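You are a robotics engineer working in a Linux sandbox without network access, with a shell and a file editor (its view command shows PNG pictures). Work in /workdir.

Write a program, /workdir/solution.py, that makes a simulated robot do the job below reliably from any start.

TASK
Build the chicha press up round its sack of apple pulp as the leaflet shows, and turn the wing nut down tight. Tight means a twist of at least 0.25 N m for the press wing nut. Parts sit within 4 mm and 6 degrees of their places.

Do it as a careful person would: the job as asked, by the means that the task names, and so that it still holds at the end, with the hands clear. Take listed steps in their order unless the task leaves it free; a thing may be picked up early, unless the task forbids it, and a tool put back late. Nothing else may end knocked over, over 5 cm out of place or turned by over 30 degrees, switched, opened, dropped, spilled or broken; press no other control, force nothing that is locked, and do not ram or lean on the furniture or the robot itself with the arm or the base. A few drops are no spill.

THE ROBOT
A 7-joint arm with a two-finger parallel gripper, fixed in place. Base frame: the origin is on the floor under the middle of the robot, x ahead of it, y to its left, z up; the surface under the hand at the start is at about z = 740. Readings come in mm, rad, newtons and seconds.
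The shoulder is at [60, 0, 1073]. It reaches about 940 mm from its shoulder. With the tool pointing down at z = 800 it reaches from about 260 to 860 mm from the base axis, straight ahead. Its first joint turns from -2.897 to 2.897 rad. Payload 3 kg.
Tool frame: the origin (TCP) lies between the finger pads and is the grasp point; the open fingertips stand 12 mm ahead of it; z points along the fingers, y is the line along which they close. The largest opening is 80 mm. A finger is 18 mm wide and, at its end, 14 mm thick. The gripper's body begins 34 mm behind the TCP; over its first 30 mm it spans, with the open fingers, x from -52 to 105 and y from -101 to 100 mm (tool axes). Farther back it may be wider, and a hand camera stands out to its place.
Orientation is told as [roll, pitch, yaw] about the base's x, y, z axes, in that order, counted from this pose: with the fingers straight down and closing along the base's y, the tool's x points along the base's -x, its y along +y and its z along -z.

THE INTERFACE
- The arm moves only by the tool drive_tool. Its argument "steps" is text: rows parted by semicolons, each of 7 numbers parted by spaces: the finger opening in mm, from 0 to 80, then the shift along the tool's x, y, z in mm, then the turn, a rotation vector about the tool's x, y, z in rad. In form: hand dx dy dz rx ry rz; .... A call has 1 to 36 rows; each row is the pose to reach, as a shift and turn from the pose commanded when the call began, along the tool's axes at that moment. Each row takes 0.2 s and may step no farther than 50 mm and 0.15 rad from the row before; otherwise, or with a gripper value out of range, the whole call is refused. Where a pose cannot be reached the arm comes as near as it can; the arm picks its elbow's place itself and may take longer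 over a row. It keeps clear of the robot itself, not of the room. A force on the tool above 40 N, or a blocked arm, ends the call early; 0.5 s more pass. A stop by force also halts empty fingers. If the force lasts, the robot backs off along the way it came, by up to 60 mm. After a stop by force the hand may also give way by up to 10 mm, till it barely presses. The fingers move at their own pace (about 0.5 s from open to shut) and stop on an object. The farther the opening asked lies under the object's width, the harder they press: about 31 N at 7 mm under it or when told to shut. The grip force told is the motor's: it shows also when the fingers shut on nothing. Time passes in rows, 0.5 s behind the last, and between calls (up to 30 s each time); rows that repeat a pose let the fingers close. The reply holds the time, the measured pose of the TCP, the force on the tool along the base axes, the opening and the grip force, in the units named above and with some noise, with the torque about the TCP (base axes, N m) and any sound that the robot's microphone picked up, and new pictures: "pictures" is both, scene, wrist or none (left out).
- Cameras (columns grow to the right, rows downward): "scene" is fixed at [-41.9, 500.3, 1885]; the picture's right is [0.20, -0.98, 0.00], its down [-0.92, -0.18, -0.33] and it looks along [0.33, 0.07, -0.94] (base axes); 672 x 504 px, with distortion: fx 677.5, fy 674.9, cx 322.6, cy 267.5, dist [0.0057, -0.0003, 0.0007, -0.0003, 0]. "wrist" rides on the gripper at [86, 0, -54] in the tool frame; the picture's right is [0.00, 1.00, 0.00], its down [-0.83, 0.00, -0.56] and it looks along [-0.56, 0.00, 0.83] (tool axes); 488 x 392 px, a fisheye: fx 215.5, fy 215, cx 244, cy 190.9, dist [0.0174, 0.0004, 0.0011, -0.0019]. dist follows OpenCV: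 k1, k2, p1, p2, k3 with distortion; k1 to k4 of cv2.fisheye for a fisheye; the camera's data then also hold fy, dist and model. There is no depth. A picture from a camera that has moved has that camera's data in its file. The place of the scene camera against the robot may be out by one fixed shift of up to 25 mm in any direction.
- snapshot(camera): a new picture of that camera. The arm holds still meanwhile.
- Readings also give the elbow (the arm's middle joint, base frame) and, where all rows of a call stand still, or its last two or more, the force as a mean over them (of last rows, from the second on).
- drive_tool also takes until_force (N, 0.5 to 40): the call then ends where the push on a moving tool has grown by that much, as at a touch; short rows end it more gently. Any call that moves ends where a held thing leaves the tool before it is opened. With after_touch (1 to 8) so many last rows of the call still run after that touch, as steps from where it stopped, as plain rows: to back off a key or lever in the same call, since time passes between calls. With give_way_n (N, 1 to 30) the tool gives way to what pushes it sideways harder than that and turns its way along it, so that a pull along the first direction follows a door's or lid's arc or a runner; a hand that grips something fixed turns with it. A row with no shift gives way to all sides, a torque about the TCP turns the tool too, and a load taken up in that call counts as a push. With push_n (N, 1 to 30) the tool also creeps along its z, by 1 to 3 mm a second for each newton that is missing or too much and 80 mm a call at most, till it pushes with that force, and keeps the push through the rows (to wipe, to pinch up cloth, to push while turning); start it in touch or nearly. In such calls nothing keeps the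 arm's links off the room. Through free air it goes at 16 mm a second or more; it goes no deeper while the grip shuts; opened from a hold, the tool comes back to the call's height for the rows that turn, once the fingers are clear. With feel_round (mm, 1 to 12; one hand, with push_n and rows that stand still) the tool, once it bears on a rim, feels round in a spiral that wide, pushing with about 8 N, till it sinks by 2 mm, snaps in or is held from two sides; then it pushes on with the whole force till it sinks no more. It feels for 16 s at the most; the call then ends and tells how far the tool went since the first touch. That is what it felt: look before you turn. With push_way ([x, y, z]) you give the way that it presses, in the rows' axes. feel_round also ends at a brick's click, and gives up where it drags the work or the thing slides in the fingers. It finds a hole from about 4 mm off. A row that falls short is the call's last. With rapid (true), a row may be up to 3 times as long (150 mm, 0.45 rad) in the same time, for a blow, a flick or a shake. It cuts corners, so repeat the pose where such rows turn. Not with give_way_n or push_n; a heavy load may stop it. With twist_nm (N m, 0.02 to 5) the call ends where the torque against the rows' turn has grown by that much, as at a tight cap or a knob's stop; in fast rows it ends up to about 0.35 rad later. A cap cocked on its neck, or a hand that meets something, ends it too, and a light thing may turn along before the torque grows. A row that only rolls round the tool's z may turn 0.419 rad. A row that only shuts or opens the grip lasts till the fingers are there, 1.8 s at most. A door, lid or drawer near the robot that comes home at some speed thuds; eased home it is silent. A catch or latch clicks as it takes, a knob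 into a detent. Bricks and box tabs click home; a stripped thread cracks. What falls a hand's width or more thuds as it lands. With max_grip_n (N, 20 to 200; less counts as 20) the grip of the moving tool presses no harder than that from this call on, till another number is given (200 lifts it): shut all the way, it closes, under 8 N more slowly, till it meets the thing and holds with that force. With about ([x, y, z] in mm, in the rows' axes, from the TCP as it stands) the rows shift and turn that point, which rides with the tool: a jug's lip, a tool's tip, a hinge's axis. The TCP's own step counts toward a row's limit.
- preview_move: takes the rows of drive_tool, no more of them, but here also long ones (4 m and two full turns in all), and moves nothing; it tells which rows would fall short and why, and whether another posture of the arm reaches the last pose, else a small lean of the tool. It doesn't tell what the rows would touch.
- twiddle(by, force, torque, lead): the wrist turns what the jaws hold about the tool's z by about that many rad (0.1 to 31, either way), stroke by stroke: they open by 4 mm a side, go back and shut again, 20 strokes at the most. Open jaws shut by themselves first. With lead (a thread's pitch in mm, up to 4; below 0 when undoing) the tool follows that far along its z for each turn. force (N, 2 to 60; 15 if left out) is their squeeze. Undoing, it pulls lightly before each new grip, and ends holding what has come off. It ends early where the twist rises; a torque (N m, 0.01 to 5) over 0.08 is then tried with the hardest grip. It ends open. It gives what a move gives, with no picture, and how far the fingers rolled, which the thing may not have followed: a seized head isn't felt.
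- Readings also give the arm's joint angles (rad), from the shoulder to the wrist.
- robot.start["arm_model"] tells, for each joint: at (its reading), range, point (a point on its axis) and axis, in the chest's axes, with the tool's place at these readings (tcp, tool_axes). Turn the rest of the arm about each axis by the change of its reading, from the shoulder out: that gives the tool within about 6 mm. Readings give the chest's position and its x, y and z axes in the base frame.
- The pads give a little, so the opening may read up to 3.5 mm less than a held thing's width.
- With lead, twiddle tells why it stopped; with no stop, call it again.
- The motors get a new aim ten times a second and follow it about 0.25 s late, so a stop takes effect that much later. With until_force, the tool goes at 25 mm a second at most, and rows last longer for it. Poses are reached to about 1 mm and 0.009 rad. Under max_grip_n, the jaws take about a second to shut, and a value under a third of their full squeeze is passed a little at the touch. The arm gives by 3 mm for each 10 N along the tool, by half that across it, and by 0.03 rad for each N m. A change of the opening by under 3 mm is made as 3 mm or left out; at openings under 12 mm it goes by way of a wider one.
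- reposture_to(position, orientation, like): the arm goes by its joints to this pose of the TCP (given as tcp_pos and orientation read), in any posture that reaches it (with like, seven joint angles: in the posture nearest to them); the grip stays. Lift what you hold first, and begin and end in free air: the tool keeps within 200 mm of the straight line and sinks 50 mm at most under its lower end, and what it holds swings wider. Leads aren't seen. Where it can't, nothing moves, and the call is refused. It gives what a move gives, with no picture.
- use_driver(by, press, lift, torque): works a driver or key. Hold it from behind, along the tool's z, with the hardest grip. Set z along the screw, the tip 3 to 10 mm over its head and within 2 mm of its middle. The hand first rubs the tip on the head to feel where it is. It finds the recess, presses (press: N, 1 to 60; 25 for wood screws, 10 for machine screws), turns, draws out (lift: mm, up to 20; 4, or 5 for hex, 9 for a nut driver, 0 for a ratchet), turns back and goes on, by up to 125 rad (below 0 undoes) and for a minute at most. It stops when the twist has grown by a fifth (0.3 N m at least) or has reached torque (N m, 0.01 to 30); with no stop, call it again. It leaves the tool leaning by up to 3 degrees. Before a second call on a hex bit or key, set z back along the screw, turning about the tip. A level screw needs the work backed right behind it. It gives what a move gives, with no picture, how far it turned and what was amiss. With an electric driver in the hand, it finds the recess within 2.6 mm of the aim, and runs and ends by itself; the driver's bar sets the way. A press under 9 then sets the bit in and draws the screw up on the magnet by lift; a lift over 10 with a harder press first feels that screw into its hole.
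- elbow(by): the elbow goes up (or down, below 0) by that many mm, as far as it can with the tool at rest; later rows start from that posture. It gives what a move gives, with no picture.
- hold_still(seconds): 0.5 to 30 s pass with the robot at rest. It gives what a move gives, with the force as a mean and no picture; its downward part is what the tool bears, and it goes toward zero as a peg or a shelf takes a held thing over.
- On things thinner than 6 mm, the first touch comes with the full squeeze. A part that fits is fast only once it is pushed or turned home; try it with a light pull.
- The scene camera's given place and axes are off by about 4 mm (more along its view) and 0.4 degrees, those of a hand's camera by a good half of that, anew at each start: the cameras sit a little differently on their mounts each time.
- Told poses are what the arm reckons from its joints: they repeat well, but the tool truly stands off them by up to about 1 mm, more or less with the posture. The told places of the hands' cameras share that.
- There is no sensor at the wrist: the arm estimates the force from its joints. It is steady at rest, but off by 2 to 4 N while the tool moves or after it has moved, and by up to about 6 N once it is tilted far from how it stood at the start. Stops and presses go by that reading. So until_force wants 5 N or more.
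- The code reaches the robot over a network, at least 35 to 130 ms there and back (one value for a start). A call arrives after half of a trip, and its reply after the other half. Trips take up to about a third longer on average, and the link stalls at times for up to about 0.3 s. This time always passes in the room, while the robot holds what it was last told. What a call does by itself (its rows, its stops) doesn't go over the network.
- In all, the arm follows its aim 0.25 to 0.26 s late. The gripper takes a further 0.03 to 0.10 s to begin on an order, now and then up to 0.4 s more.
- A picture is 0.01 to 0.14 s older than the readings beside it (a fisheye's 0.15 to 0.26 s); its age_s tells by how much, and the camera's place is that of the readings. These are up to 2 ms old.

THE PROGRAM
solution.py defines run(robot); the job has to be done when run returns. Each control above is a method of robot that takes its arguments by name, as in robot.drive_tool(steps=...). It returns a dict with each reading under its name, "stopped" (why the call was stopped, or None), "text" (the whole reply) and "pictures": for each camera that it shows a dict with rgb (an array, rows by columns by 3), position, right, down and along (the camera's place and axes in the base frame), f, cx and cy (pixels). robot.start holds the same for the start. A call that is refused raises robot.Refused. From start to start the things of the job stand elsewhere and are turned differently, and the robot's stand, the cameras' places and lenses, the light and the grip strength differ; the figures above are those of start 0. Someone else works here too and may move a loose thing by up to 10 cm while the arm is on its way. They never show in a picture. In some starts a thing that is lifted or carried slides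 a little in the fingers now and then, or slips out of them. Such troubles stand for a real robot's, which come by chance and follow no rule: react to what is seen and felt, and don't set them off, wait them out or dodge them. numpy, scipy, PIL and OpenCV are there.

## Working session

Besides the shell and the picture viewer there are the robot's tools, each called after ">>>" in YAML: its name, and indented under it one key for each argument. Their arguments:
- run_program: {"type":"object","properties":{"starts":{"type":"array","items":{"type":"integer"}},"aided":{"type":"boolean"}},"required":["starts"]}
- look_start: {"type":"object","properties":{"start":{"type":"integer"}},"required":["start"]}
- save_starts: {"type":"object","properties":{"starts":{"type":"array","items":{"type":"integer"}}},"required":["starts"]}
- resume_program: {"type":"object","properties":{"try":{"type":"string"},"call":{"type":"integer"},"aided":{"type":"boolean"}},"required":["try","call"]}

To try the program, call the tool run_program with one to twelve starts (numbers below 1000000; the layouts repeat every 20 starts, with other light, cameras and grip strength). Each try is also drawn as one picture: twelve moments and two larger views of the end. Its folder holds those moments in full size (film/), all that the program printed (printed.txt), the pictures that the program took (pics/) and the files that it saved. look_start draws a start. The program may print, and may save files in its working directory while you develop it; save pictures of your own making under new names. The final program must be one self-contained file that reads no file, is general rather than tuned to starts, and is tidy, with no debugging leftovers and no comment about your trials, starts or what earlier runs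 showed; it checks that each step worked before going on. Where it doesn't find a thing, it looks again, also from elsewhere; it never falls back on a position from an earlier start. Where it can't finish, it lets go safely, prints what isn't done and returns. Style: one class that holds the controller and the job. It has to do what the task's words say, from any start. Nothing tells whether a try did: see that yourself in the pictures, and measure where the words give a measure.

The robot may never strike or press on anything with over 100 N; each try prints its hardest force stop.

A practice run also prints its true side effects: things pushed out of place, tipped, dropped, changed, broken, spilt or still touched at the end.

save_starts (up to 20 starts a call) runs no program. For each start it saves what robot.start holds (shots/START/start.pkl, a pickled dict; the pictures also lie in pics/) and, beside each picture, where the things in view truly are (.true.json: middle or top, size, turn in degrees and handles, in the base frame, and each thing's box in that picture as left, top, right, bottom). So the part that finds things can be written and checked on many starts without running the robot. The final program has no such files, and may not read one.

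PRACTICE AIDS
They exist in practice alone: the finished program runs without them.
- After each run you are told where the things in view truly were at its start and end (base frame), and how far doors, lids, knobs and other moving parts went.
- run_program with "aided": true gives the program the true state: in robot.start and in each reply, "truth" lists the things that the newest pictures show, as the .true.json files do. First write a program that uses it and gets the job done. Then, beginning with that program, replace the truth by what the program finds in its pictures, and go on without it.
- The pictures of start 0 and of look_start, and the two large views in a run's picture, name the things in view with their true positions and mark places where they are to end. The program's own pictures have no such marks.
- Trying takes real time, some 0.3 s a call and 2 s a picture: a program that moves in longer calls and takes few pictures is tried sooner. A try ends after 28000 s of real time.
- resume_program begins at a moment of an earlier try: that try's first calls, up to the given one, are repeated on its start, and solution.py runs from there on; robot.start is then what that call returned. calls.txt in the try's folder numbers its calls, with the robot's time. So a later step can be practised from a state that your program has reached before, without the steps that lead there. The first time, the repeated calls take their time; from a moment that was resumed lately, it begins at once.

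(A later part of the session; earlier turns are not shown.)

```bash
cd /workdir && cat build.sh && wc -l src/*.py && cat src/00_head.py src/10_arm.py
```

```text
cat src/*.py > ${1:-solution.py}
   341 src/00_head.py
   241 src/10_arm.py
   289 src/20_vision.py
   243 src/30_search.py
   279 src/40_plan.py
   146 src/45_survey.py
   479 src/50_job.py
  2018 total
"""Builds the chicha press: staves, hoop, half plates, blocks, washer and wing nut.

Parts are found by fitting their shapes to the edges in the hand camera's pictures.
Every grasp and path is checked against those shapes before the arm takes it.
Units are mm, rad and N; a pose is a pair (rotation matrix, position).
"""
import contextlib
import dataclasses
import functools
import itertools
from types import SimpleNamespace as Record

import cv2
import numpy as np
from scipy.spatial import cKDTree
from scipy.spatial.transform import Rotation

X, Y, Z = np.eye(3)
DOWN = np.diag([-1.0, 1.0, -1.0])       # the tool's axes at orientation zero
TABLE = 740.0
TIP = 12.3                              # fingertips ahead of the TCP
SIGHT = np.array([-0.85, 0.0, 0.53])    # from the hand camera to the pads, in the tool's axes
UPPER_ARM, FOREARM, WRIST_OFFSET, HAND_LENGTH = 326.6, 392.8, 88.0, 207.0
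UPPER_ARM_KINK, FOREARM_KINK = 0.255, 0.212
NEUTRAL, WOOD, BROWN, RED = range(4)    # colour classes

# The ends of the edges that the hand camera sees on a finger, in the tool's axes from the pad's face.
FINGER_EDGES = [((6.7, 9.5, 9.3), (6.8, 0, 9)), ((6.8, 10.1, 8.3), (7.4, 10, -4.8)), ((6, 9.1, -6.4), (-7, 8.2, -7.3)),
                ((-8, 6.9, -7.7), (-8.2, 0, -7.5)), ((7.2, 15, 7.9), (7.2, 15.2, -5)),
                ((7.4, 16.3, -7), (8.6, 26.1, -23.4)), ((-8.4, 8, -9.3), (-9.9, 13.7, -18.1))]

# The press, from the table up; its x axis points along the spout.
POCKET_RADIUS, POCKET_FLOOR, POCKET_MOUTH = 63.5, 50.0, 71.0
SACK_TOP, SPINDLE_TOP = 126.0, 230.0
STAVE_LENGTH = 115.0
HOOP_SEAT, NOTCH_FLOOR, WASHER_TOP, THREAD_START = 149.0, 149.0, 206.0, 219.5
TWIST = 0.8                             # N m on the nut: what is asked, and a margin for the reading's error

STOCK = dict(leaflet=1, rack=2, stave=10, block=2, plate=2, nut=1, hoop=1, washer=1)
PLAY = dict(hoop=2.8, plate=1.5, block=1.5)     # by this factor a part may be farther off sideways till it is centred
FAR = 5000
LOOKOUT = 310.0                         # a height above the table that clears all things
WORK_AREA = (250, 600)                  # how far the table reaches in front of the press, and beside it
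AWKWARD = 14                            # the cost from which a part is better set down and taken anew
# How far a pose may be off: shifts along x, y, z, then turns about them.
FLAT = np.array([10, 10, 0, 0, 0, 0.2])
FREE = np.array([4, 4, 4, 0.08, 0.08, 0.08])
MOUNT = np.array([2, 2, 4, 0.004, 0.004, 0.004])
IN_HAND = np.array([1.5, 0.3, 1.5, 0.02, 0.04, 0.02])


class Trouble(Exception):
    """A step did not go as it should."""


class Failure(Exception):
    """The job can't be finished."""


@dataclasses.dataclass(eq=False)
class Place:
    """Somewhere to put a part."""
    kind: str
    poses: list                         # any of these will do
    way: list                           # the way in, as (offset outward, rise)
    leeway: float                       # the height from which the part finds its seat alone
    outward: tuple = (1.0, 0.0, 0.0)
    drops: tuple = (0,)                 # heights at which the fingers may let go
    spreads: tuple = (5,)               # how far they may open there
    limit: float = AWKWARD              # the highest cost of a plan that leads here
    tilted: bool = False
    tries: int = 0


def turn(vector):
    return Rotation.from_rotvec(vector).as_matrix()


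def turn_vector(matrix):
    return Rotation.from_matrix(matrix).as_rotvec()


def unit(v):
    return v / (np.linalg.norm(v, axis=-1, keepdims=True) + 1e-9)


def heading(v):
    return np.arctan2(v[1], v[0])


def wrap(angle, low=-np.pi):
    return (angle - low) % (2 * np.pi) + low


def compose(a, b):
    return a[0] @ b[0], a[0] @ b[1] + a[1]


def inverse(a):
    return a[0].T, -a[0].T @ a[1]


def shifted(pose, by):
    return pose[0], pose[1] + by


def solve(rows, offsets, weights, reach, prior, moved):
    """The step that best meets weighted equations, outliers aside, and draws back what has been moved before."""
    step = np.zeros(len(prior))
    for _ in range(4):
        weighted = rows.T * (weights / (1 + ((offsets - rows @ step) * 3 / reach) ** 2))
        step = np.linalg.solve(weighted @ rows + np.diag(prior), weighted @ offsets - prior * moved)
    return step


def camera_pose(picture):
    left, _, right = np.linalg.svd(np.array([picture['right'], picture['down'], picture['along']], float).T)
    return left @ right, np.array(picture['position'], float)


def solid(low, high, radius=np.inf, bore=0.0, axes=np.eye(3), at=(0, 0, 0)):
    """A box, cut down to a cylinder or tube about its own z axis where radii are given."""
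    return Record(low=np.array(low, float), high=np.array(high, float), radius=radius, bore=bore,
                  axes=axes, at=np.array(at, float))


def tube(radius, bottom, top, bore=0.0, **placing):
    return solid((-radius - 1, -radius - 1, bottom), (radius + 1, radius + 1, top), radius, bore, **placing)


def gap_to(s, points):
    """Distance of points from a solid, negative inside it."""
    p = (points - s.at) @ s.axes
    d = np.maximum(s.low - p, p - s.high)
    if np.isfinite(s.radius):
        r = np.hypot(p[..., 0], p[..., 1])
        ring = np.maximum(r - s.radius, s.bore - r if s.bore else -np.inf)
        d = np.stack([np.maximum(ring, d[..., :2].max(-1)), d[..., 2]], -1)
    return np.linalg.norm(np.maximum(d, 0), axis=-1) + np.minimum(d.max(-1), 0)


def ray_to(s, origin, rays):
    """How far rays go till they meet a solid; infinite where they miss it."""
    o, d = (origin - s.at) @ s.axes, rays @ s.axes + 1e-9
    a, b = (s.low - o) / d, (s.high - o) / d
    enter, leave = np.minimum(a, b).max(-1), np.maximum(a, b).min(-1)
    if np.isfinite(s.radius):
        flat = (d[..., :2] ** 2).sum(-1)
        nearest = -(d[..., :2] @ o[:2]) / flat
        miss = o[:2] @ o[:2] - nearest ** 2 * flat
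        half = np.sqrt(np.maximum(s.radius ** 2 - miss, 0) / flat)
        enter, leave = np.maximum(enter, nearest - half), np.minimum(leave, nearest + half)
        half = np.sqrt(np.maximum(s.bore ** 2 - miss, 0) / flat)
        enter = np.where(abs(enter - nearest) < half, nearest + half, enter)
    return np.where((enter < leave) & (enter > 0), enter, np.inf)


def between(a, b, step):
    """The middles of equal pieces of a line, each about a step long."""
    a, b = np.asarray(a, float), np.asarray(b, float)
    n = max(1, int(round(np.linalg.norm(b - a) / step)))
    return a + np.multiply.outer((np.arange(n) + 0.5) / n, b - a)


def line(a, b, face, other, step, smooth=0.0):
    """Edge samples, each as point, tangent, the normals of both faces, and a flag for rounds."""
    tangent = unit(np.subtract(b, a, dtype=float))
    return [np.r_[p, tangent, face, other, smooth] for p in between(a, b, step)]


def turned_rows(rows, axes):
    """Samples whose leading columns are vectors, with those vectors turned."""
    width = rows.shape[1] // 3 * 3
    return np.hstack([(rows[:, :width].reshape(-1, 3) @ axes.T).reshape(-1, width), rows[:, width:]])


def outline(s, step):
    """Edge samples and surface samples (point, normal) of one solid, in its part's frame."""
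    edges, skin, ends = [], [], ((s.low, -1), (s.high, 1))
    for i, j, k in ((0, 1, 2), (1, 2, 0), (2, 0, 1)):
        u, v, w = np.eye(3)[[i, j, k]]
        for (first, a), (second, b) in itertools.product(ends, ends):
            corner = first[j] * v + second[k] * w
            edges += line(corner + s.low[i] * u, corner + s.high[i] * u, a * v, b * w, step)
        for (end, a), p, q in itertools.product(ends, between(s.low[j] * v, s.high[j] * v, 7),
                                                between(s.low[k] * w, s.high[k] * w, 7)):
            skin.append(np.r_[end[i] * u + p + q, a * u])
    for radius, side in ((s.radius, 1), (s.bore, -1)):
        if not 0 < radius < np.inf:
            continue
        count = max(12, int(2 * np.pi * radius / step))
        left, right = turn(np.pi / count * Z), turn(-np.pi / count * Z)
        for out in turn(np.outer(np.arange(count) * 2 * np.pi / count, Z)) @ X:
            for end, a in ends:
                edges.append(np.r_[radius * out + end[2] * Z, np.cross(Z, out), side * out, a * Z, 0])
            foot, top = radius * out + s.low[2] * Z, radius * out + s.high[2] * Z
            skin += [np.r_[p, side * out] for p in between(foot, top, 7)]
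            if side > 0 and s.high[2] - s.low[2] > radius:
                edges += line(foot, top, left @ out, right @ out, step, 1.0)
    edges, skin = turned_rows(np.array(edges), s.axes), turned_rows(np.array(skin), s.axes)
    edges[:, :3] += s.at
    skin[:, :3] += s.at
    return edges[abs(gap_to(s, edges[:, :3])) < 0.05], skin[abs(gap_to(s, skin[:, :3])) < 0.05]


def shape(solids, colour, step, period=np.pi, rests=(np.eye(3),), lines=(), unseen=(), mirror=None):
    """A kind of thing: its solids, its visible edges and surface, and the ways it lies on a table.

    Turned over about the height of its mirror, a thing looks much the same.
    """
    def outside(points):
        return np.min([gap_to(s, points) for s in solids], 0) > 0.1
    edges, skin = (np.vstack(rows) for rows in zip(*(outline(s, step) for s in solids)))
    points, tangents = edges[:, :3], edges[:, 3:6]
    first, second = edges[:, 6:9], edges[:, 9:12]
    edges = edges[outside(points + 0.5 * first - 0.2 * second) & outside(points + 0.5 * second - 0.2 * first)
                  | (edges[:, 12] > 0) & outside(points + 0.3 * (first + second))]
    skin = skin[outside(skin[:, :3] + 0.5 * skin[:, 3:])]
    cloud = np.vstack([edges[edges[:, 12] == 0, :3], skin[:, :3]] + [outline(s, 8)[1][:, :3] for s in unseen])
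    edges = np.vstack([edges, *lines])
    shuffle = np.random.default_rng(0).permutation
    extent = np.ptp(cloud, axis=0)
    return Record(solids=list(solids), bulk=[*solids, *unseen], edges=shuffle(edges), skin=shuffle(skin), cloud=cloud,
                  middle=cloud.min(0) + extent / 2, span=extent.max() / 2, long_axis=extent.argmax(), mirror=mirror,
                  colour=colour, period=period or 1e-3, rests=rests, size=np.linalg.norm(cloud, axis=1).max())


def press_shape():
    rim = POCKET_MOUTH
    pocket = (line((76.4, -22, rim), (76.4, 22, rim), X, Z, 9) + line((71.2, -16, rim), (71.2, 16, rim), -X, Z, 8)
              + line((76.4, -22, POCKET_FLOOR), (76.4, 22, POCKET_FLOOR), X, X, 11)
              + line((60, 17.8, rim), (70, 17.8, rim), -Y, Z, 5) + line((60, -17.8, rim), (70, -17.8, rim), Y, Z, 5))
    lines = [turned_rows(np.array(pocket), turn(k * np.pi / 5 * Z)) for k in range(10)]
    feet = [solid((90, -15, 0), (124, 15, 6), axes=turn(a * Z)) for a in np.radians([60, 180, 300])]
    solids = [tube(105.5, 44.5, 66, bore=101.4), tube(101.5, 44.5, POCKET_FLOOR), tube(51.2, 70, SACK_TOP + 0.7),
              tube(7.6, SACK_TOP, SPINDLE_TOP), solid((104, -12, 44), (135, 12, 52)), *feet]
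    unseen = [tube(54.5, 70, SACK_TOP - 6), tube(78, POCKET_FLOOR, rim - 1, bore=73), tube(98, 0, 44)]
    return shape(solids, RED, 9, 2 * np.pi, lines=lines, unseen=unseen)


def shapes():
    """All kinds of things. An origin lies in the part's foot, or in its middle where it has no top side."""
    along_x, on_x, on_y = turn(np.pi / 2 * Y), turn(np.pi / 2 * X), turn(np.pi / 2 * Y)
    wings = dict(axes=along_x, at=(0, 0, 17))
    plate = [solid((-56, 0.5, 0), (-8.8, 56, 12), 55.5), solid((8.8, 0.5, 0), (56, 56, 12), 55.5),
             solid((-8.8, 9, 0), (8.8, 56, 12), 55.5), solid((-40, 22, 12), (40, 36.4, 23)),
             solid((-9, 22, 23), (9, 36.4, 31)), solid((-40, 22, 23), (-33, 36.4, 31)), solid((33, 22, 23), (40, 36.4, 31))]
    rack = [solid((-130, -29, 0), (130, 29, 8))] + [
        solid((max(x - 20.5, -130), -29, 8), (min(x + 20.5, 130), 29, 24)) for x in range(-135, 136, 54)]
    return dict(
        press=press_shape(),
        leaflet=shape([solid((-1, -210, 0), (0, 210, 297), axes=turn(-np.pi / 6 * Y), at=(0, 0, 6))], None, 14, 2 * np.pi,
                      unseen=[solid((-150, -210, 0), (-5, 210, 4))]),
        rack=shape(rack, WOOD, 14),
        stave=shape([solid((-16, -5.5, -57.5), (16, 5.5, 57.5))], WOOD, 6, rests=(np.eye(3), on_x, on_y)),
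        block=shape([solid((-11, -42, -22.5), (11, 42, 22.5))], BROWN, 6, rests=(np.eye(3), on_y, on_x)),
        plate=shape(plate, WOOD, 5, 2 * np.pi, mirror=6),
        hoop=shape([tube(77.5, 16, 19, bore=59.5), tube(77.5, 0, 16, bore=73)], NEUTRAL, 7, None, mirror=9.5),
        washer=shape([tube(28, -6, 6, bore=9.5)], NEUTRAL, 4, None),
        nut=shape([tube(18, 0, 28, bore=8.3), tube(6.5, -48, -17, **wings), tube(6.5, 17, 48, **wings),
                   tube(8.5, -61, -48, **wings), tube(8.5, 48, 61, **wings)], RED, 4, mirror=15))


def pinches(centre, closing, up, width, half, leans, anchors, backs, flips=(1,), cost=0.0):
    """Grasps across two parallel faces, as tool poses in the part's frame, with the cost of a small hold."""
    across, found = np.cross(closing, up), []
    pad = np.array(list(itertools.product(np.linspace(-8, 8, 17), (0,), np.linspace(-5, 11, 17))))
    for lean, (sideways, high), back, flip in itertools.product(np.radians(leans), anchors, backs, flips):
        along = -np.cos(lean) * up - np.sin(lean) * across
        axes = np.array([np.cross(flip * closing, along), flip * closing, along]).T
        point = sideways * across + high * up - back * along
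        touched = pad @ axes.T + point
        area = ((abs(touched @ across) <= half[0]) & (abs(touched @ up) <= half[1])).sum()
        if area >= 48:
            found.append(Record(pose=(axes, point + centre), width=width, cost=cost + max(0, (150 - area) / 45) ** 2))
    return found


def both_ways(*degrees):
    return (0, *degrees, *(-d for d in degrees))


def grasps():
    """For each kind of part, its grasps and the turns that leave it looking the same.

    Awkward grasps serve only to free a part or to turn it over. A stave should not be held end on to the camera.
    """
    box = np.array([np.eye(3), *turn(np.pi * np.eye(3))])
    round_ = turn(np.outer(np.arange(24) * np.pi / 12, Z))
    wide, slight, steep = both_ways(15, 30, 45, 60, 75, 90), both_ways(10, 20, 30, 45), both_ways(20, 35, 48, 60)
    centred, awkward = [(0, 0)], functools.partial(pinches, flips=(1, -1), cost=AWKWARD)
    along_stave = [(0, 51.5), (0, 38), (0, 20)]
    stave = (pinches(0, X, Z, 32, (5.5, 57.5), (*wide, 8, -8, 22, -22), along_stave, (0, 7, 9.5, 12, 14.5, 16))
             + pinches(0, Y, Z, 11, (16, 57.5), wide, along_stave, (0, 8, 16), cost=2))
    block = (pinches(0, X, Z, 22, (42, 22.5), wide, [(y, 14) for y in both_ways(15, 30, 36)], (0, 5, 11))
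             + pinches(0, Z, X, 45, (42, 11), wide, [(y, 0) for y in both_ways(20, 34)], (5, 12)))
< truncated lines 307-338 >
...frame; the fingers come first."""
    solids = []
    for top, end, width, thickness in ((-4, TIP, 9, 14.5), (-18, -4, 10, 21), (-34, -18, 10.5, 27)):
        solids += [solid((-width, opening / 2, top), (width, opening / 2 + thickness, end)),
                   solid((-width, -opening / 2 - thickness, top), (width, -opening / 2, end))]
    return solids + [solid((-18, -101, -72), (18, 101, -34)), solid((-24, -104, -105), (24, 104, -72)),
                     solid((-52, -16, -100), (-18, 16, -45)), solid((18, -5, -125), (45, 5, -85)),
                     solid((45, -5, -110), (70, 5, -72)), solid((68, -12, -92), (112, 12, -49)),
                     tube(47, -265, -100), solid((0, -90, -160), (60, 0, -103))]


class PressBuilder:
    """The arm's controller, its eyes, and the job."""


    def __init__(self, robot):
        self.robot = robot
        self.shapes, self.grasps = shapes(), grasps()
        self.things, self.seen_on_table, self.places = [], [], []
        self.mishaps = []               # tool poses at which something went wrong
        self.nooks = []                 # spots from which a part had to be pushed
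        self.held = self.press = None
        self.mount, self.white = np.zeros(6), np.zeros(2)
        self.random = np.random.default_rng(0)
        self.note(robot.start)
        self.asked = min(self.opening, 80.0)
        self.lens = compose(inverse(self.tool), camera_pose(robot.start['pictures']['wrist']))
        self.shoulder = np.add(robot.start['chest position'], robot.start['arm_model']['point'][0])
        self.roll_range = robot.start['arm_model']['range'][6]

    # ------------------------------------------------------------------ moving

    def note(self, reply):
        """Takes in a reply's readings and tells whether the call was stopped."""
        self.set_tool((Rotation.from_euler('xyz', reply['orientation']).as_matrix() @ DOWN, np.array(reply['tcp_pos'], float)))
        self.opening, self.joints, self.reply = reply['grip_width'], np.array(reply['joint angles']), reply
        return bool(reply['stopped'])

    def set_tool(self, pose):
        self.tool = pose
        if self.held:
            self.held.part.pose = compose(pose, self.held.pose)

    def send(self, rows, **limits):
        steps = ';'.join(' '.join(f'{v:.4f}' for v in (self.asked, *row)) for row in rows)
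        return self.note(self.robot.drive_tool(steps=steps, **limits))

    def drive(self, poses, pace=45.0, **limits):
        """Takes the tool through poses at a pace in mm per row; tells whether it was stopped."""
        path, last = [], self.tool
        for pose in poses:
            shift, spin = pose[1] - last[1], turn_vector(pose[0] @ last[0].T)
            count = max(1, int(np.ceil(max(np.linalg.norm(shift) / pace, np.linalg.norm(spin) / 0.125))))
            path += [(turn(spin * k / count) @ last[0], last[1] + shift * k / count) for k in range(1, count + 1)]
            last = pose
        while path:
            local = [compose(inverse(self.tool), pose) for pose in path[:36]]
            rows = list(itertools.takewhile(lambda row: np.linalg.norm(row[3:]) < 1.8,
                                            (np.r_[shift, turn_vector(axes)] for axes, shift in local)))
            if np.linalg.norm(rows[0][:3]) > 50 or np.linalg.norm(rows[0][3:]) > 0.15:
                raise Trouble('the arm does not follow its path')
            if self.send(rows, **limits):
                return True
            path = path[len(rows):]
        return False

    def settle(self, pose, tolerance=0.6):
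        """Corrects the tool's pose till the foot of the held part, or the TCP, is where it should be."""
        point = np.zeros(3)
        if self.held:
            cloud = self.held.part.shape.cloud @ self.held.pose[0].T + self.held.pose[1]
            heights = cloud @ pose[0][2]
            point = cloud[heights < heights.min() + 3].mean(0)
        for _ in range(2):
            error = (self.tool[0] - pose[0]) @ point + self.tool[1] - pose[1]
            if np.linalg.norm(error * (1, 1, 0.5)) < tolerance:
                break
            self.drive([pose, pose], 10)

    def set_opening(self, width):
        self.asked = float(np.clip(width, 0, 80))
        self.send([np.zeros(6)] * 2)

    def look(self):
        """A new view from the hand camera."""
        picture = self.robot.snapshot(camera='wrist')['pictures']['wrist']
        self.set_tool(compose(camera_pose(picture), inverse(self.lens)))
        return self.make_view(picture, self.tool)

    def posture(self, axes, points):
        """How the arm stands, with its elbow well up, for one tool pose or many, and how much that strains it."""
        def dot(a, b):
            return (a * b).sum(-1)

        def mix(a, b, angle):
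            return np.cos(angle)[..., None] * a + np.sin(angle)[..., None] * b

        along = axes[..., None, :, 2]
        foot = points[..., None, :] - HAND_LENGTH * along - self.shoulder
        level = unit(np.cross(Z, foot))
        ahead = unit(np.cross(along, level))
        link = mix(ahead, np.cross(along, ahead), np.linspace(-1.5, 1.5, 21))
        side, wrist = np.cross(link, along), foot - WRIST_OFFSET * link
        reach, straight, level = np.linalg.norm(wrist, axis=-1), unit(wrist), unit(np.cross(Z, wrist))
        up = np.cross(straight, level)
        dip = np.arccos(np.clip((reach ** 2 + FOREARM ** 2 - UPPER_ARM ** 2) / (2 * reach * FOREARM), -1, 1))
        sine = dot(straight, side) / np.tan(dip + FOREARM_KINK) / np.hypot(dot(up, side), dot(level, side))
        swivel = np.arcsin(np.clip(sine, -1, 1)) - np.arctan2(dot(up, side), dot(level, side))
        up = mix(up, level, swivel)
        fore, hinge = mix(straight, -up, dip + FOREARM_KINK), np.cross(up, straight)
        bend = np.arctan2(dot(fore, link), dot(fore, along))
        twist = np.arctan2(dot(np.cross(hinge, side), fore), dot(hinge, side))
        middle = np.mean(self.roll_range)
        roll = wrap(np.arctan2(dot(axes[..., None, :, 0], side), -dot(axes[..., None, :, 0], link)), middle - np.pi)
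        excess = np.maximum([(reach - 685) / 10, (240 - reach) / 10, (-0.3 - bend) / 0.1, (abs(twist) - 1.0) / 0.3,
                             (abs(swivel) - 0.15) / 0.3, (abs(sine) > 1) * 9.0], 0)
        strain = np.where(excess.max(0) > 2.2, np.inf, (excess ** 2).sum(0))
        elbow = wrist - FOREARM * mix(straight, -up, dip)
        lift = np.arctan2(dot(elbow, np.cross(level, Z)), elbow[..., 2]) - UPPER_ARM_KINK
        joints = [np.arctan2(wrist[..., 1], wrist[..., 0]), lift, 0 * lift, np.arccos(fore[..., 2]) - lift, twist, bend, roll]
        strain_at_roll = np.maximum((abs(roll - middle) - np.ptp(self.roll_range) / 2 + 0.3) / 0.25, 0) ** 2
        table = np.concatenate([np.stack([strain + strain_at_roll, reach, *joints], -1), wrist + self.shoulder, side, fore], -1)
        best = ((excess[2:] ** 2).sum(0) + swivel ** 2 + 0.05 * twist ** 2).argmin(-1)
        table = np.take_along_axis(table, best[..., None, None], -2)[..., 0, :]
        wrist, side, fore = np.split(table[..., 9:], 3, -1)
        balls = np.stack([wrist, wrist + 75 * side, wrist + 65 * side - 90 * fore, wrist - 130 * fore, wrist - 230 * fore], -2)
        return Record(strain=table[..., 0], reach=table[..., 1], joints=table[..., 2:9], balls=balls)

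    def to_polar(self, pose, roll=None):
        """A tool pose as azimuth, radius and height round the shoulder, lean (two numbers) and spin."""
        offset = pose[1] - self.shoulder
        axes = turn(-heading(offset) * Z) @ pose[0]
        lean = unit(np.cross(-Z, axes[:, 2])) * np.arccos(np.clip(-axes[2, 2], -1, 1))
        roll = self.posture(*pose).joints[6] if roll is None else roll
        spin = wrap(heading(-turn(-lean) @ axes[:, 0]), -roll - np.pi)
        return np.array([heading(offset), np.hypot(*offset[:2]), pose[1][2], lean[0], lean[1], spin])

    def from_polar(self, polar):
        azimuth, radius, height, forward, sideways, spin = polar
        facing = turn(azimuth * Z)
        return (facing @ turn([forward, sideways, 0]) @ turn(spin * Z) @ DOWN,
                self.shoulder * [1, 1, 0] + facing @ (radius, 0, height))

    def cloud(self, without=()):
        """Points on all the things that stand about."""
        skipped = [*without, self.held and self.held.part]
        return np.vstack([np.full((1, 3), 1e4)] + [t.shape.cloud @ t.pose[0].T + t.pose[1] for t in self.things
                                                   if not any(t is other for other in skipped)])

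    @staticmethod
    def arm_gap(balls, cloud, radius=68):
        """The gap that wrist and forearm, taken as balls, keep from a cloud and from the table."""
        tall = cloud[cloud[:, 2] > balls[:, 2].min() - radius - 22]
        return np.linalg.norm(tall[:, None] - balls, axis=2).min(initial=balls[:, 2].min() - TABLE) - radius

    def sway_gap(self, pose, cloud):
        """The gap that wrist and forearm keep even where the arm has swung its elbow aside."""
        ring = turn(np.outer(np.arange(12) * np.pi / 6, Z)) @ (115, 0, -HAND_LENGTH) @ pose[0].T + pose[1]
        return min(self.arm_gap(ring, cloud), self.arm_gap(self.posture(*pose).balls, cloud, 110))

    def room(self, pose, opening, cloud):
        """The gaps that the fingers, and the rest of the hand and arm, keep from a cloud and from the table."""
        local, arm = (cloud - pose[1]) @ pose[0], self.arm_gap(self.posture(*pose).balls, cloud)
        solids, gaps = hand_solids(round(opening)), []
        for group in (solids[:6], solids[6:]):
            low, high = np.min([s.low for s in group], 0), np.max([s.high for s in group], 0)
            near = local[((local > low - 25) & (local < high + 25)).all(1)]
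            lowest = min(np.minimum(pose[0][2] * s.low, pose[0][2] * s.high).sum() for s in group)
            gaps.append(min([gap_to(s, near).min(initial=25) for s in group] + [pose[1][2] + lowest - TABLE + 2.5]))
        return gaps[0], min(gaps[1], arm)

    def free_gap(self, pose, cloud):
        """The gap that the hand and what it holds keep from everything else."""
        gap = min(self.room(pose, self.opening, cloud))
        if self.held:
            form, (axes, origin) = self.held.part.shape, compose(pose, self.held.pose)
            gap = min(gap, (form.cloud @ axes[2]).min() + origin[2] - TABLE, self.clearance(form, (axes, origin), cloud))
        return gap

    @staticmethod
    def clearance(form, pose, cloud):
        """The gap between a cloud and a shape in some pose, negative where they overlap."""
        near = (cloud[np.linalg.norm(cloud - pose[1], axis=1) < form.size + 25] - pose[1]) @ pose[0]
        return min(gap_to(s, near).min(initial=25) for s in form.bulk)

    def within_reach(self, polar, least=222, most=708):
        """A polar pose as a plain one, moved in or out till the wrist is so far from the shoulder."""
        for _ in range(3):
            reach = self.posture(*self.from_polar(polar)).reach
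            if least <= reach <= most:
                break
            polar = polar + np.eye(6)[1] * (np.clip(reach, least, most) - reach)
        return self.from_polar(polar)

    @staticmethod
    def sweep(first, last):
        """Polar poses in even steps from one to another."""
        change = last - first
        length = np.linalg.norm(change[:3] * [max(first[1], last[1]), 1, 1])
        count = np.ceil(max(length / 40, (abs(change[0] + change[5]) + np.linalg.norm(change[3:5])) / 0.115, 1))
        return np.linspace(first, last, int(count) + 1)

    def skirt(self, path):
        """Bends a polar path round the press, as far as its ends keep off it."""
        centre = self.to_polar(self.press.pose, 0)[:2]
        scale = np.array([centre[1], 1])
        for _ in range(4):
            offsets = (path[:, :2] - centre) * scale
            distances = np.linalg.norm(offsets, axis=1, keepdims=True)
            path[:, :2] = centre + unit(offsets) * np.maximum(distances, min(125, distances[[0, -1]].min())) / scale
            path = np.vstack([self.sweep(a, b)[:-1] for a, b in zip(path, path[1:])] + [path[-1]])
        return path

    def route(self, goal):
        """Paths up and across, and then down to a pose, with room to spare. A held part is turned first and kept low."""
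        def gap(pose):
            return min(self.free_gap(pose, cloud), self.sway_gap(pose, cloud))
        first, last = self.to_polar(self.tool, self.joints[6]), self.to_polar(goal)
        cloud, ends = self.cloud(), np.array([first, last])
        ends[:, 2] = ends[:, 2].min() if self.held else ends[:, 2].max()
        across = self.sweep(*ends)
        if self.held:
            early = 1 - len(self.sweep(*(ends * [1, 1, 1, 1, 1, 0]))) / len(across)
            turned = np.r_[ends[0, :5], ends[0, 5] + max(early, 0) * (ends[1, 5] - ends[0, 5])]
            across = np.vstack([self.sweep(ends[0], turned)[:-1], self.skirt(self.sweep(turned, ends[1]))])
        spare = 20 if len(across) > 3 else min(20, gap(self.tool) - 1, gap(goal) - 1)
        for polar in across[1:-1]:
            while polar[2] < TABLE + 450 and gap(self.within_reach(polar)) <= spare:
                polar[2] += 25
        across[[0, -1], 2] = first[2], last[2]
        steps = np.arange(len(across))
        slope = 45 * bool(self.held) * np.maximum(abs(steps - steps[:, None]) - 1, 0)
        across[:, 2] = (across[:, 2] - slope).max(1)
        over, down = [*self.sweep(first, across[0])[1:], *across[1:]], self.sweep(across[-1], last)[1:-1]
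        return [self.within_reach(polar) for polar in over], [self.within_reach(polar) for polar in down] + [goal, goal]

    def straighten(self):
        """Brings the elbow back up where it has drifted aside, in steps so small that the tool stays where it is."""
        joints, pose = self.posture(*self.tool).joints, dict(position=self.reply['tcp_pos'], orientation=self.reply['orientation'])
        if abs(joints[6] - self.joints[6]) > 0.12:
            with contextlib.suppress(self.robot.Refused):
                for like in np.linspace(self.joints, joints, 2 + int(abs(joints - self.joints).max() / 0.45))[1:]:
                    self.note(self.robot.reposture_to(like=like.tolist(), **pose))

    def travel(self, goal, opening=None):
        """Goes through free air to a pose. Where the forearm will come near something, the elbow is put right first."""
        self.asked = self.asked if opening is None else opening
        over, down = self.route(goal)
        if self.sway_gap(shifted(goal, -80 * Z), self.cloud()) > 20:
            stopped = self.drive(over + down)
        else:
            stopped = self.drive(over) or self.straighten() or self.drive(down)
        if stopped or np.linalg.norm(self.tool[1] - goal[1]) > 8 or np.linalg.norm(turn_vector(self.tool[0] @ goal[0].T)) > 0.08:
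            raise Trouble(f'the arm did not get to its goal ({self.reply["stopped"]})')
```

```bash
cd /workdir && sed -n 300,341p src/00_head.py && cat src/20_vision.py
```

```text
    for side in (1, -1):
        plate += awkward((32 * side, 11, 6), Z, -Y, 12, (22, 10.5), wide, [(-9 * side, 0), (14 * side, 0)], (4, 12))
        for up in (Z, -Z):
            plate += awkward((18 * side, 27.7, 6), Y, up, 54, (9, 6), steep, centred, (2, 9))
    hoop = (pinches(68.5 * X + 9.5 * Z, X, Z, 18, (9, 9.5), both_ways(15, 30, 40, 45, 50, 55), centred, (4, 6, 8, 10), (1, -1))
            + awkward(75 * X + 8 * Z, X, -Z, 5, (9, 8), steep, centred, (6, 10))
            + awkward(70 * X + 9.5 * Z, Z, X, 19, (12, 7.5), steep, centred, (0, 7)))
    washer = (pinches(0, X, Z, 56, (9, 6), both_ways(10, 20), centred, (8.2, 9.5, 11))
              + pinches(0, X, Z, 56, (9, 6), both_ways(30, 45, 55)[1:], [(0, 2), (0, 3.5), (0, 5)], (9,), cost=2)
              + pinches(0, X, Z, 56, (9, 6), (70, 90), centred, (4, 10), cost=AWKWARD)
              + pinches(19 * X, Z, X, 12, (12, 9), (0,), centred, (0, 8), cost=AWKWARD))
    nut = pinches(14 * Z, Y, Z, 36, (9, 14), (0,), centred, (2, 7))
    for skew, up in itertools.product(turn(np.outer(np.radians(both_ways(20, 35)), Z)), (Z, -Z)):
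        nut += pinches(14 * Z, skew @ Y, up, 36, (9, 14), slight, centred, (6, 14), cost=AWKWARD)
    for roll in turn(np.outer(np.arange(12) * np.pi / 6, X)):
        nut += awkward(36 * X + 17 * Z, roll @ Y, roll @ Z, 13, (11, 6), steep, centred, (5,))
    for grasp in stave:
        grasp.cost += 5 * (abs(grasp.pose[0][2] @ SIGHT) > 0.98)
    return dict(stave=(stave, box), block=(block, box), plate=(plate, box[:1]), hoop=(hoop, round_),
                washer=(washer, np.concatenate([round_, round_ @ box[1]])), nut=(nut, box[::3]))


def corners(solids):
    return np.array([corner for s in solids for corner in itertools.product(*zip(s.low, s.high))])


@functools.lru_cache
def hand_solids(opening):
    """The gripper with its camera and flange, in the tool's frame; the fingers come first."""
    solids = []
    for top, end, width, thickness in ((-4, TIP, 9, 14.5), (-18, -4, 10, 21), (-34, -18, 10.5, 27)):
        solids += [solid((-width, opening / 2, top), (width, opening / 2 + thickness, end)),
                   solid((-width, -opening / 2 - thickness, top), (width, -opening / 2, end))]
    return solids + [solid((-18, -101, -72), (18, 101, -34)), solid((-24, -104, -105), (24, 104, -72)),
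                     solid((-52, -16, -100), (-18, 16, -45)), solid((18, -5, -125), (45, 5, -85)),
                     solid((45, -5, -110), (70, 5, -72)), solid((68, -12, -92), (112, 12, -49)),
                     tube(47, -265, -100), solid((0, -90, -160), (60, 0, -103))]


class PressBuilder:
    """The arm's controller, its eyes, and the job."""

    # ------------------------------------------------------------------ pictures

    def make_view(self, picture, tool=None):
        """A picture made ready for fitting: colour classes and the directions of its edges."""
        rgb = np.asarray(picture['rgb'], np.uint8)
        view = Record(told=camera_pose(picture), rgb=rgb, tool=tool,
                      focal=np.array([picture['f'], picture.get('fy', picture['f'])]), opening=self.opening,
                      centre=np.array([picture['cx'], picture['cy']]), dist=np.array(picture.get('dist', [0] * 5)),
                      fisheye=picture.get('model') == 'fisheye')
        soft = np.log(cv2.GaussianBlur(rgb.astype(np.float32), (0, 0), 0.7) + 12)
        dx, dy = (cv2.Sobel(soft, cv2.CV_32F, *d, scale=0.125) for d in ((1, 0), (0, 1)))
        tensor = cv2.GaussianBlur(np.dstack([(dx * dx - dy * dy).sum(2), 2 * (dx * dy).sum(2),
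                                             (dx * dx + dy * dy).sum(2)]), (0, 0), 0.8)
        view.depth = np.broadcast_to(np.uint16(FAR), rgb.shape[:2])
        view.flow = (127 * tensor[..., :2] / (tensor[..., 2:] + 0.035 ** 2)).astype(np.int8)
        self.update_view(view)
        return view

    def aim(self, views):
        """Corrects the told poses of the hand camera by its calibration."""
        for view in views:
            view.axes, view.position = view.told[0].T, view.told[1]
            if view.tool is not None:
                view.position = view.position + self.mount[:3] @ view.axes
                view.axes = turn(self.mount[3:]).T @ view.axes

    def update_view(self, view):
        """Applies the camera's calibration and white balance, and masks the hand."""
        self.aim([view])
        tint = self.tints(view) - self.white
        chroma = tint.sum(2)
        hue = tint[..., 1] / np.maximum(chroma, 1e-3)
        view.colours = (np.select([hue > 0.5, hue > 0.2], [WOOD, BROWN], RED) * (chroma > 0.27)).astype(np.uint8)
        view.blind = np.zeros(chroma.shape, np.uint8)
        if view.tool is not None:
            rows, columns = np.indices(chroma.shape)
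            view.blind[np.hypot(columns - view.centre[0], rows - view.centre[1]) > 236] = 1
            for s in hand_solids(view.opening)[:6]:
                corners = np.array(list(itertools.product(*zip(s.low - 0.5, s.high + 0.5))))
                pixels = self.project(view, corners @ view.tool[0].T + view.tool[1])
                cv2.fillConvexPoly(view.blind, cv2.convexHull(np.rint(pixels).astype(np.int32)), 1)
            body = np.c_[np.full(15, 19.0), np.linspace(-101, 101, 15), np.full(15, -32.0)]
            rim = np.vstack([self.project(view, body @ view.tool[0].T + view.tool[1]), [[600, 500], [-100, 500]]])
            cv2.fillPoly(view.blind, [np.rint(rim).astype(np.int32)], 1)
        view.blind[:2] = view.blind[-2:] = view.blind[:, :2] = view.blind[:, -2:] = 1

    @staticmethod
    def tints(view):
        """Log ratios of red to green and of green to blue."""
        return -np.diff(np.log(cv2.GaussianBlur(view.rgb.astype(np.float32), (0, 0), 0.8) + 4), axis=2)

    @staticmethod
    def project(view, points):
        q = (points - view.position) @ view.axes.T
        k = view.dist
        if view.fisheye:
            r = np.hypot(q[..., 0], q[..., 1]) + 1e-9
            angle = np.arctan2(r, q[..., 2])
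            square = np.minimum(angle * angle, 2.5)
            scale = angle * (1 + square * (k[0] + square * (k[1] + square * (k[2] + square * k[3])))) / r
        else:
            scale = 1 / np.maximum(q[..., 2], 1.0)
            scale = scale * (1 + k[0] * (q[..., 0] ** 2 + q[..., 1] ** 2) * scale ** 2)
        return q[..., :2] * scale[..., None] * view.focal + view.centre

    @staticmethod
    def pixel_index(view, pixels):
        height, width = view.blind.shape
        return (np.clip(pixels[..., 1] + 0.5, 0, height - 1).astype(int),
                np.clip(pixels[..., 0] + 0.5, 0, width - 1).astype(int))

    @staticmethod
    def depths(view, rays, things):
        """How far rays from the camera go till they meet one of these things."""
        depths = np.full(rays.shape[:-1], np.inf)
        for thing in things:
            axes, origin = thing.pose
            offset = origin - view.position
            near = offset @ offset - (rays @ offset) ** 2 < thing.shape.size ** 2
            if near.any():
                local = rays[near] @ axes
                depths[near] = np.min([depths[near]] + [ray_to(s, -offset @ axes, local) for s in thing.shape.bulk], 0)
        return depths

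    def hidden(self, view, points, things):
        rays = points - view.position
        return self.depths(view, unit(rays), things) < np.linalg.norm(rays, axis=-1) - 1.5

    @staticmethod
    def rays(view, pixels):
        """The directions in which the hand camera sees these pixels."""
        flat = (pixels - view.centre) / view.focal
        angle = np.linalg.norm(flat, axis=-1, keepdims=True)
        angle = angle / (1 + view.dist[0] * angle ** 2)
        return np.concatenate([unit(flat) * np.sin(angle), np.cos(angle)], -1) @ view.axes

    def shade(self, views):
        """Gives each view a depth picture of the things that are known."""
        for view in views:
            height, width = view.blind.shape
            rays = self.rays(view, np.dstack(np.meshgrid(np.arange(0.5, width, 2), np.arange(0.5, height, 2))))
            depth = cv2.erode(np.minimum(self.depths(view, rays, self.things), FAR).astype(np.uint16), np.ones((2, 2)))
            view.depth = cv2.resize(depth, (width, height), interpolation=cv2.INTER_NEAREST)

    def nearest_views(self, views, point, count):
        """The views that show a point best."""
        shown = [v for v in views if not v.blind[self.pixel_index(v, self.project(v, point))]]
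        return sorted(shown, key=lambda v: np.linalg.norm(v.position - point))[:count]

    def colour_share(self, views, points, colour, fresh=False):
        """For each point, the share of the views in which it has this colour; fresh leaves known things out."""
        votes, weights = np.zeros(points.shape[:-1]), np.zeros(points.shape[:-1])
        for view in views:
            index = self.pixel_index(view, self.project(view, points))
            distance, depth = np.linalg.norm(points - view.position, axis=-1), view.depth[index]
            right = view.colours[index] == colour
            weight = (view.blind[index] == 0) * (distance < depth + 4) * np.clip(2.5 - distance / 260, 0.02, 1)
            if fresh:
                weight *= np.where(right & (depth < FAR), 0.1, 1)
            votes += weight * right
            weights += weight
        return votes / np.maximum(weights, 0.7 if len(views) > 1 else 0.01)

    # ------------------------------------------------------------------ fitting shapes

    def edge_samples(self, view, edges, axes, origins):
        """Where edges show for one pose or many: points, pixels, unit normals and weights."""
        eye = np.einsum('...ij,...i->...j', axes, view.position - origins)
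        first, second = (eye @ n.T > (n * edges[:, :3]).sum(1) for n in (edges[:, 6:9], edges[:, 9:12]))
        weights = np.where(first ^ second, 1.0, 0.5 * (first & (edges[:, 12] == 0)))
        back = np.swapaxes(axes, -1, -2)
        points = edges[:, :3] @ back + origins[..., None, :]
        pixels = self.project(view, points)
        along = self.project(view, points + edges[:, 3:6] @ back) - pixels
        length = np.hypot(along[..., 0], along[..., 1]) + 1e-9
        scale = view.focal[0] / np.linalg.norm(origins - view.position, axis=-1)[..., None]
        weights = weights * np.minimum(length / scale, 1) * (view.blind[self.pixel_index(view, pixels)] == 0)
        return points, pixels, along[..., ::-1] * [-1, 1] / length[..., None], weights

    def edge_match(self, view, pixels, normals):
        """1 where the picture has an edge across the normal, -1 where it has one along it."""
        flow = view.flow[self.pixel_index(view, pixels)]
        u, v = normals[..., 0], normals[..., 1]
        return (flow[..., 0] * (u * u - v * v) + flow[..., 1] * (2 * u * v)) / 127

    def rate_poses(self, kind, axes, origins, views, samples):
        """How well each of many poses matches the edges in the views."""
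        edges = self.shapes[kind].edges
        edges = edges[edges[:, 12] == 0][:samples].astype(np.float32)
        reach = 480 + self.shapes[kind].size
        totals, weights = np.zeros(len(origins)), np.full(len(origins), 0.4 * len(edges))
        for view in views:
            nearness = np.clip((reach - np.linalg.norm(origins - view.position, axis=1)) / 120, 0, 1)
            near = np.flatnonzero(nearness * (view.blind[self.pixel_index(view, self.project(view, origins))] == 0))
            for batch in np.array_split(near, 1 + len(near) * len(edges) // 30000):
                points, pixels, normals, shown = self.edge_samples(view, edges, axes[batch], origins[batch])
                shown *= np.linalg.norm(points - view.position, axis=-1) < view.depth[self.pixel_index(view, pixels)] + 8
                totals[batch] += nearness[batch] * (shown * self.edge_match(view, pixels, normals)).sum(1)
                weights[batch] += nearness[batch] * shown.sum(1)
        return totals / weights

    def visible_edges(self, view, thing):
        points, pixels, normals, weights = self.edge_samples(view, thing.shape.edges, *thing.pose)
        seen = weights > 0.15
        seen[seen] = ~self.hidden(view, points[seen], [thing] + [t for t in self.things if t is not thing])
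        return points[seen], pixels[seen], normals[seen], weights[seen]

    def match(self, thing, views):
        """How well a thing's edges and colour show where it is thought to be, and how much of it is in view."""
        total = weight = coloured = faces = 0.0
        skin = thing.shape.skin[:150]
        points, outward = skin[:, :3] @ thing.pose[0].T + thing.pose[1], skin[:, 3:] @ thing.pose[0].T
        for view in views:
            _, pixels, normals, weights = self.visible_edges(view, thing)
            total += weights @ self.edge_match(view, pixels, normals)
            weight += weights.sum()
            index = self.pixel_index(view, self.project(view, points))
            facing = np.maximum((unit(view.position - points) * outward).sum(1), 0) * (view.blind[index] == 0)
            facing *= ~self.hidden(view, points, [thing] + [t for t in self.things if t is not thing])
            coloured += facing @ (view.colours[index] == thing.shape.colour)
            faces += facing.sum()
        return Record(edges=total / (weight + 2), colour=coloured / (faces + 1e-6), amount=weight)

    @staticmethod
    def find_edges(view, pixels, normals, reach):
        """The offset, in pixels along each normal, of the likeliest edge, and that edge's strength."""
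        steps = np.arange(-reach - 1.5, reach + 1.6, 0.5)
        spots = pixels[:, None] + steps[:, None] * normals[:, None]
        image, side = view.rgb.astype(np.float32), (normals[:, ::-1] * [-1, 1])[:, None]
        profile = sum(cv2.remap(image, (spots + k * side).astype(np.float32), None, cv2.INTER_CUBIC,
                                borderMode=cv2.BORDER_REPLICATE) for k in (-1.2, 0, 1.2)) / 3
        slope = np.linalg.norm(profile[:, 2:] - profile[:, :-2], axis=2)
        before, here, after = slope[:, :-2], slope[:, 1:-1], slope[:, 2:]
        contrast = here / (profile[:, 2:-2].mean(2) + 25) * (here >= before) * (here > after)
        merit = np.sqrt(np.minimum(contrast, 0.5)) * np.exp(-(steps[2:-2] / reach) ** 2)
        best = np.arange(len(pixels)), merit.argmax(1)
        fine = 0.25 * (before - after)[best] / np.minimum((before - 2 * here + after)[best], -1e-6)
        return steps[2:-2][best[1]] + np.clip(fine, -0.3, 0.3), contrast[best]

    def finger_edges(self, view):
        edges = np.array([edge for a, b in FINGER_EDGES for edge in line(a, b, X, X, 2)])
        ends = np.array([edges[:, :3], edges[:, :3] + edges[:, 3:6]]) + view.opening / 2 * Y
        points, ahead = np.hstack([ends, ends * (1, -1, 1)]) @ view.tool[0].T + view.tool[1]
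        pixels = self.project(view, points)
        return points, pixels, unit(self.project(view, ahead) - pixels)[:, ::-1] * [-1, 1], np.full(len(points), 0.5)

    def edge_equations(self, view, samples, reach, pivot):
        """Linear equations for a thing's shift and turn, and for those of the camera on its mount."""
        points, pixels, normals, weights = samples
        if not len(points):
            return np.zeros((0, 12)), np.zeros(0), np.zeros(0)
        offsets, contrast = self.find_edges(view, pixels, normals, reach)
        slope = np.stack([((self.project(view, points + 0.1 * e) - pixels) * normals).sum(1) for e in (X, Y, Z)], 1) * 10
        rows = np.hstack([slope, np.cross(points - pivot, slope),
                          -slope @ view.axes.T, -np.cross(points - view.position, slope) @ view.axes.T])
        return rows, offsets, weights * np.clip(contrast / 0.08 - 0.4, 0, 1)

    def fit(self, thing, views, slack=FLAT, reaches=(4, 3, 2, 1.5, 1.5), frame=None):
        """Moves a thing onto its edges in the views; slack is how far it may be off, along and about a frame."""
        axes, pivot = frame or (np.eye(3), self.middle(thing))
        basis, moved = np.kron(np.eye(2), axes) * slack, np.zeros(6)
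        for reach in reaches:
            equations = [self.edge_equations(view, self.visible_edges(view, thing), reach, pivot) for view in views]
            rows, offsets, weights = map(np.concatenate, zip(*equations))
            step = solve(rows[:, :6] @ basis, offsets, weights, reach, np.full(6, 0.5), moved)
            moved += step
            shift, spin = np.split(basis @ step, 2)
            thing.pose = turn(spin) @ thing.pose[0], turn(spin) @ (thing.pose[1] - pivot) + pivot + shift

    def hunt(self, thing, views, slack, frame=None):
        """Fits a thing that may be far off, starting from many poses about its own, and gives its rating."""
        axes, pivot = frame or (np.eye(3), self.middle(thing))
        first, tries = thing.pose, []
        for k in range(30):
            shift, spin = np.split(np.kron(np.eye(2), axes) @ (self.random.normal(size=6) * slack * np.sqrt(k / 10)), 2)
            thing.pose = compose((turn(spin), pivot + shift), shifted(first, -pivot))
            self.fit(thing, views, slack, (12, 8, 5, 3, 2, 1.5) if k else (5, 3, 2, 1.5), frame)
            tries.append((self.rating(thing, views) + 0.05 * (k == 0), -k, thing.pose))
        thing.pose = max(tries)[2]
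        return self.rating(thing, views)

    def fit_mount(self, views):
        """Fits the hand camera's place on its mount to the fingers and the press; tells how well both then match."""
        press, prior = self.press, np.r_[0.01, 0.01, 10, (0.5 / MOUNT) ** 2]
        for reach in (8, 6, 5, 4, 3, 3, 2, 2, 1.5):
            self.aim(views)
            equations = []
            for view in views:
                rows, offsets, weights = self.edge_equations(view, self.finger_edges(view), reach, press.pose[1])
                equations += [(rows * (np.arange(12) > 5), offsets, weights),
                              self.edge_equations(view, self.visible_edges(view, press), reach, press.pose[1])]
            rows, offsets, weights = map(np.concatenate, zip(*equations))
            step = solve(np.delete(rows, [2, 3, 4], 1), offsets, weights, reach, prior, np.r_[0, 0, 0, self.mount])
            press.pose = turn(step[2] * Z) @ press.pose[0], press.pose[1] + (*step[:2], 0)
            self.mount = self.mount + step[3:]
        self.aim(views)
        fingers = np.mean([self.edge_match(view, *self.finger_edges(view)[1:3]) for view in views])
        return fingers + self.match(press, views).edges

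    def calibrate(self, views):
        """Keeps the best of many fits of the mount."""
        near = [view for view in views if np.linalg.norm(view.position - self.press.pose[1]) < 450]
        first, tries = self.press.pose, []
        for k in range(12):
            self.mount, self.press.pose = self.random.normal(size=6) * MOUNT * min(k / 4, 1), first
            tries.append((self.fit_mount(near), k, self.mount, self.press.pose))
        self.mount, self.press.pose = max(tries)[2:]
        for view in views:
            self.update_view(view)

    def thing(self, kind, pose):
        return Record(kind=kind, shape=self.shapes[kind], pose=pose, place=None, doubtful=True, score=1.0)

    def balance_white(self, views, centre):
        """Takes the table's colour as neutral."""
        points = self.grid(centre, 250, 10) + TABLE * Z
        tints = np.vstack([self.tints(v)[self.pixel_index(v, self.project(v, points))][
            v.blind[self.pixel_index(v, self.project(v, points))] == 0] for v in views])
        self.white = np.median(tints[tints.sum(1) < np.percentile(tints.sum(1), 20) + 0.12], 0)
        for view in views:
            self.update_view(view)

    @staticmethod
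    def grid(centre, radius, step):
        """Points at height zero that cover a disc."""
        ticks = np.arange(-(radius // step), radius // step + 1) * step
        offsets = np.array([(x, y, 0.0) for x in ticks for y in ticks if x * x + y * y <= radius * radius])
        return offsets + np.array([centre[0], centre[1], 0.0])
```

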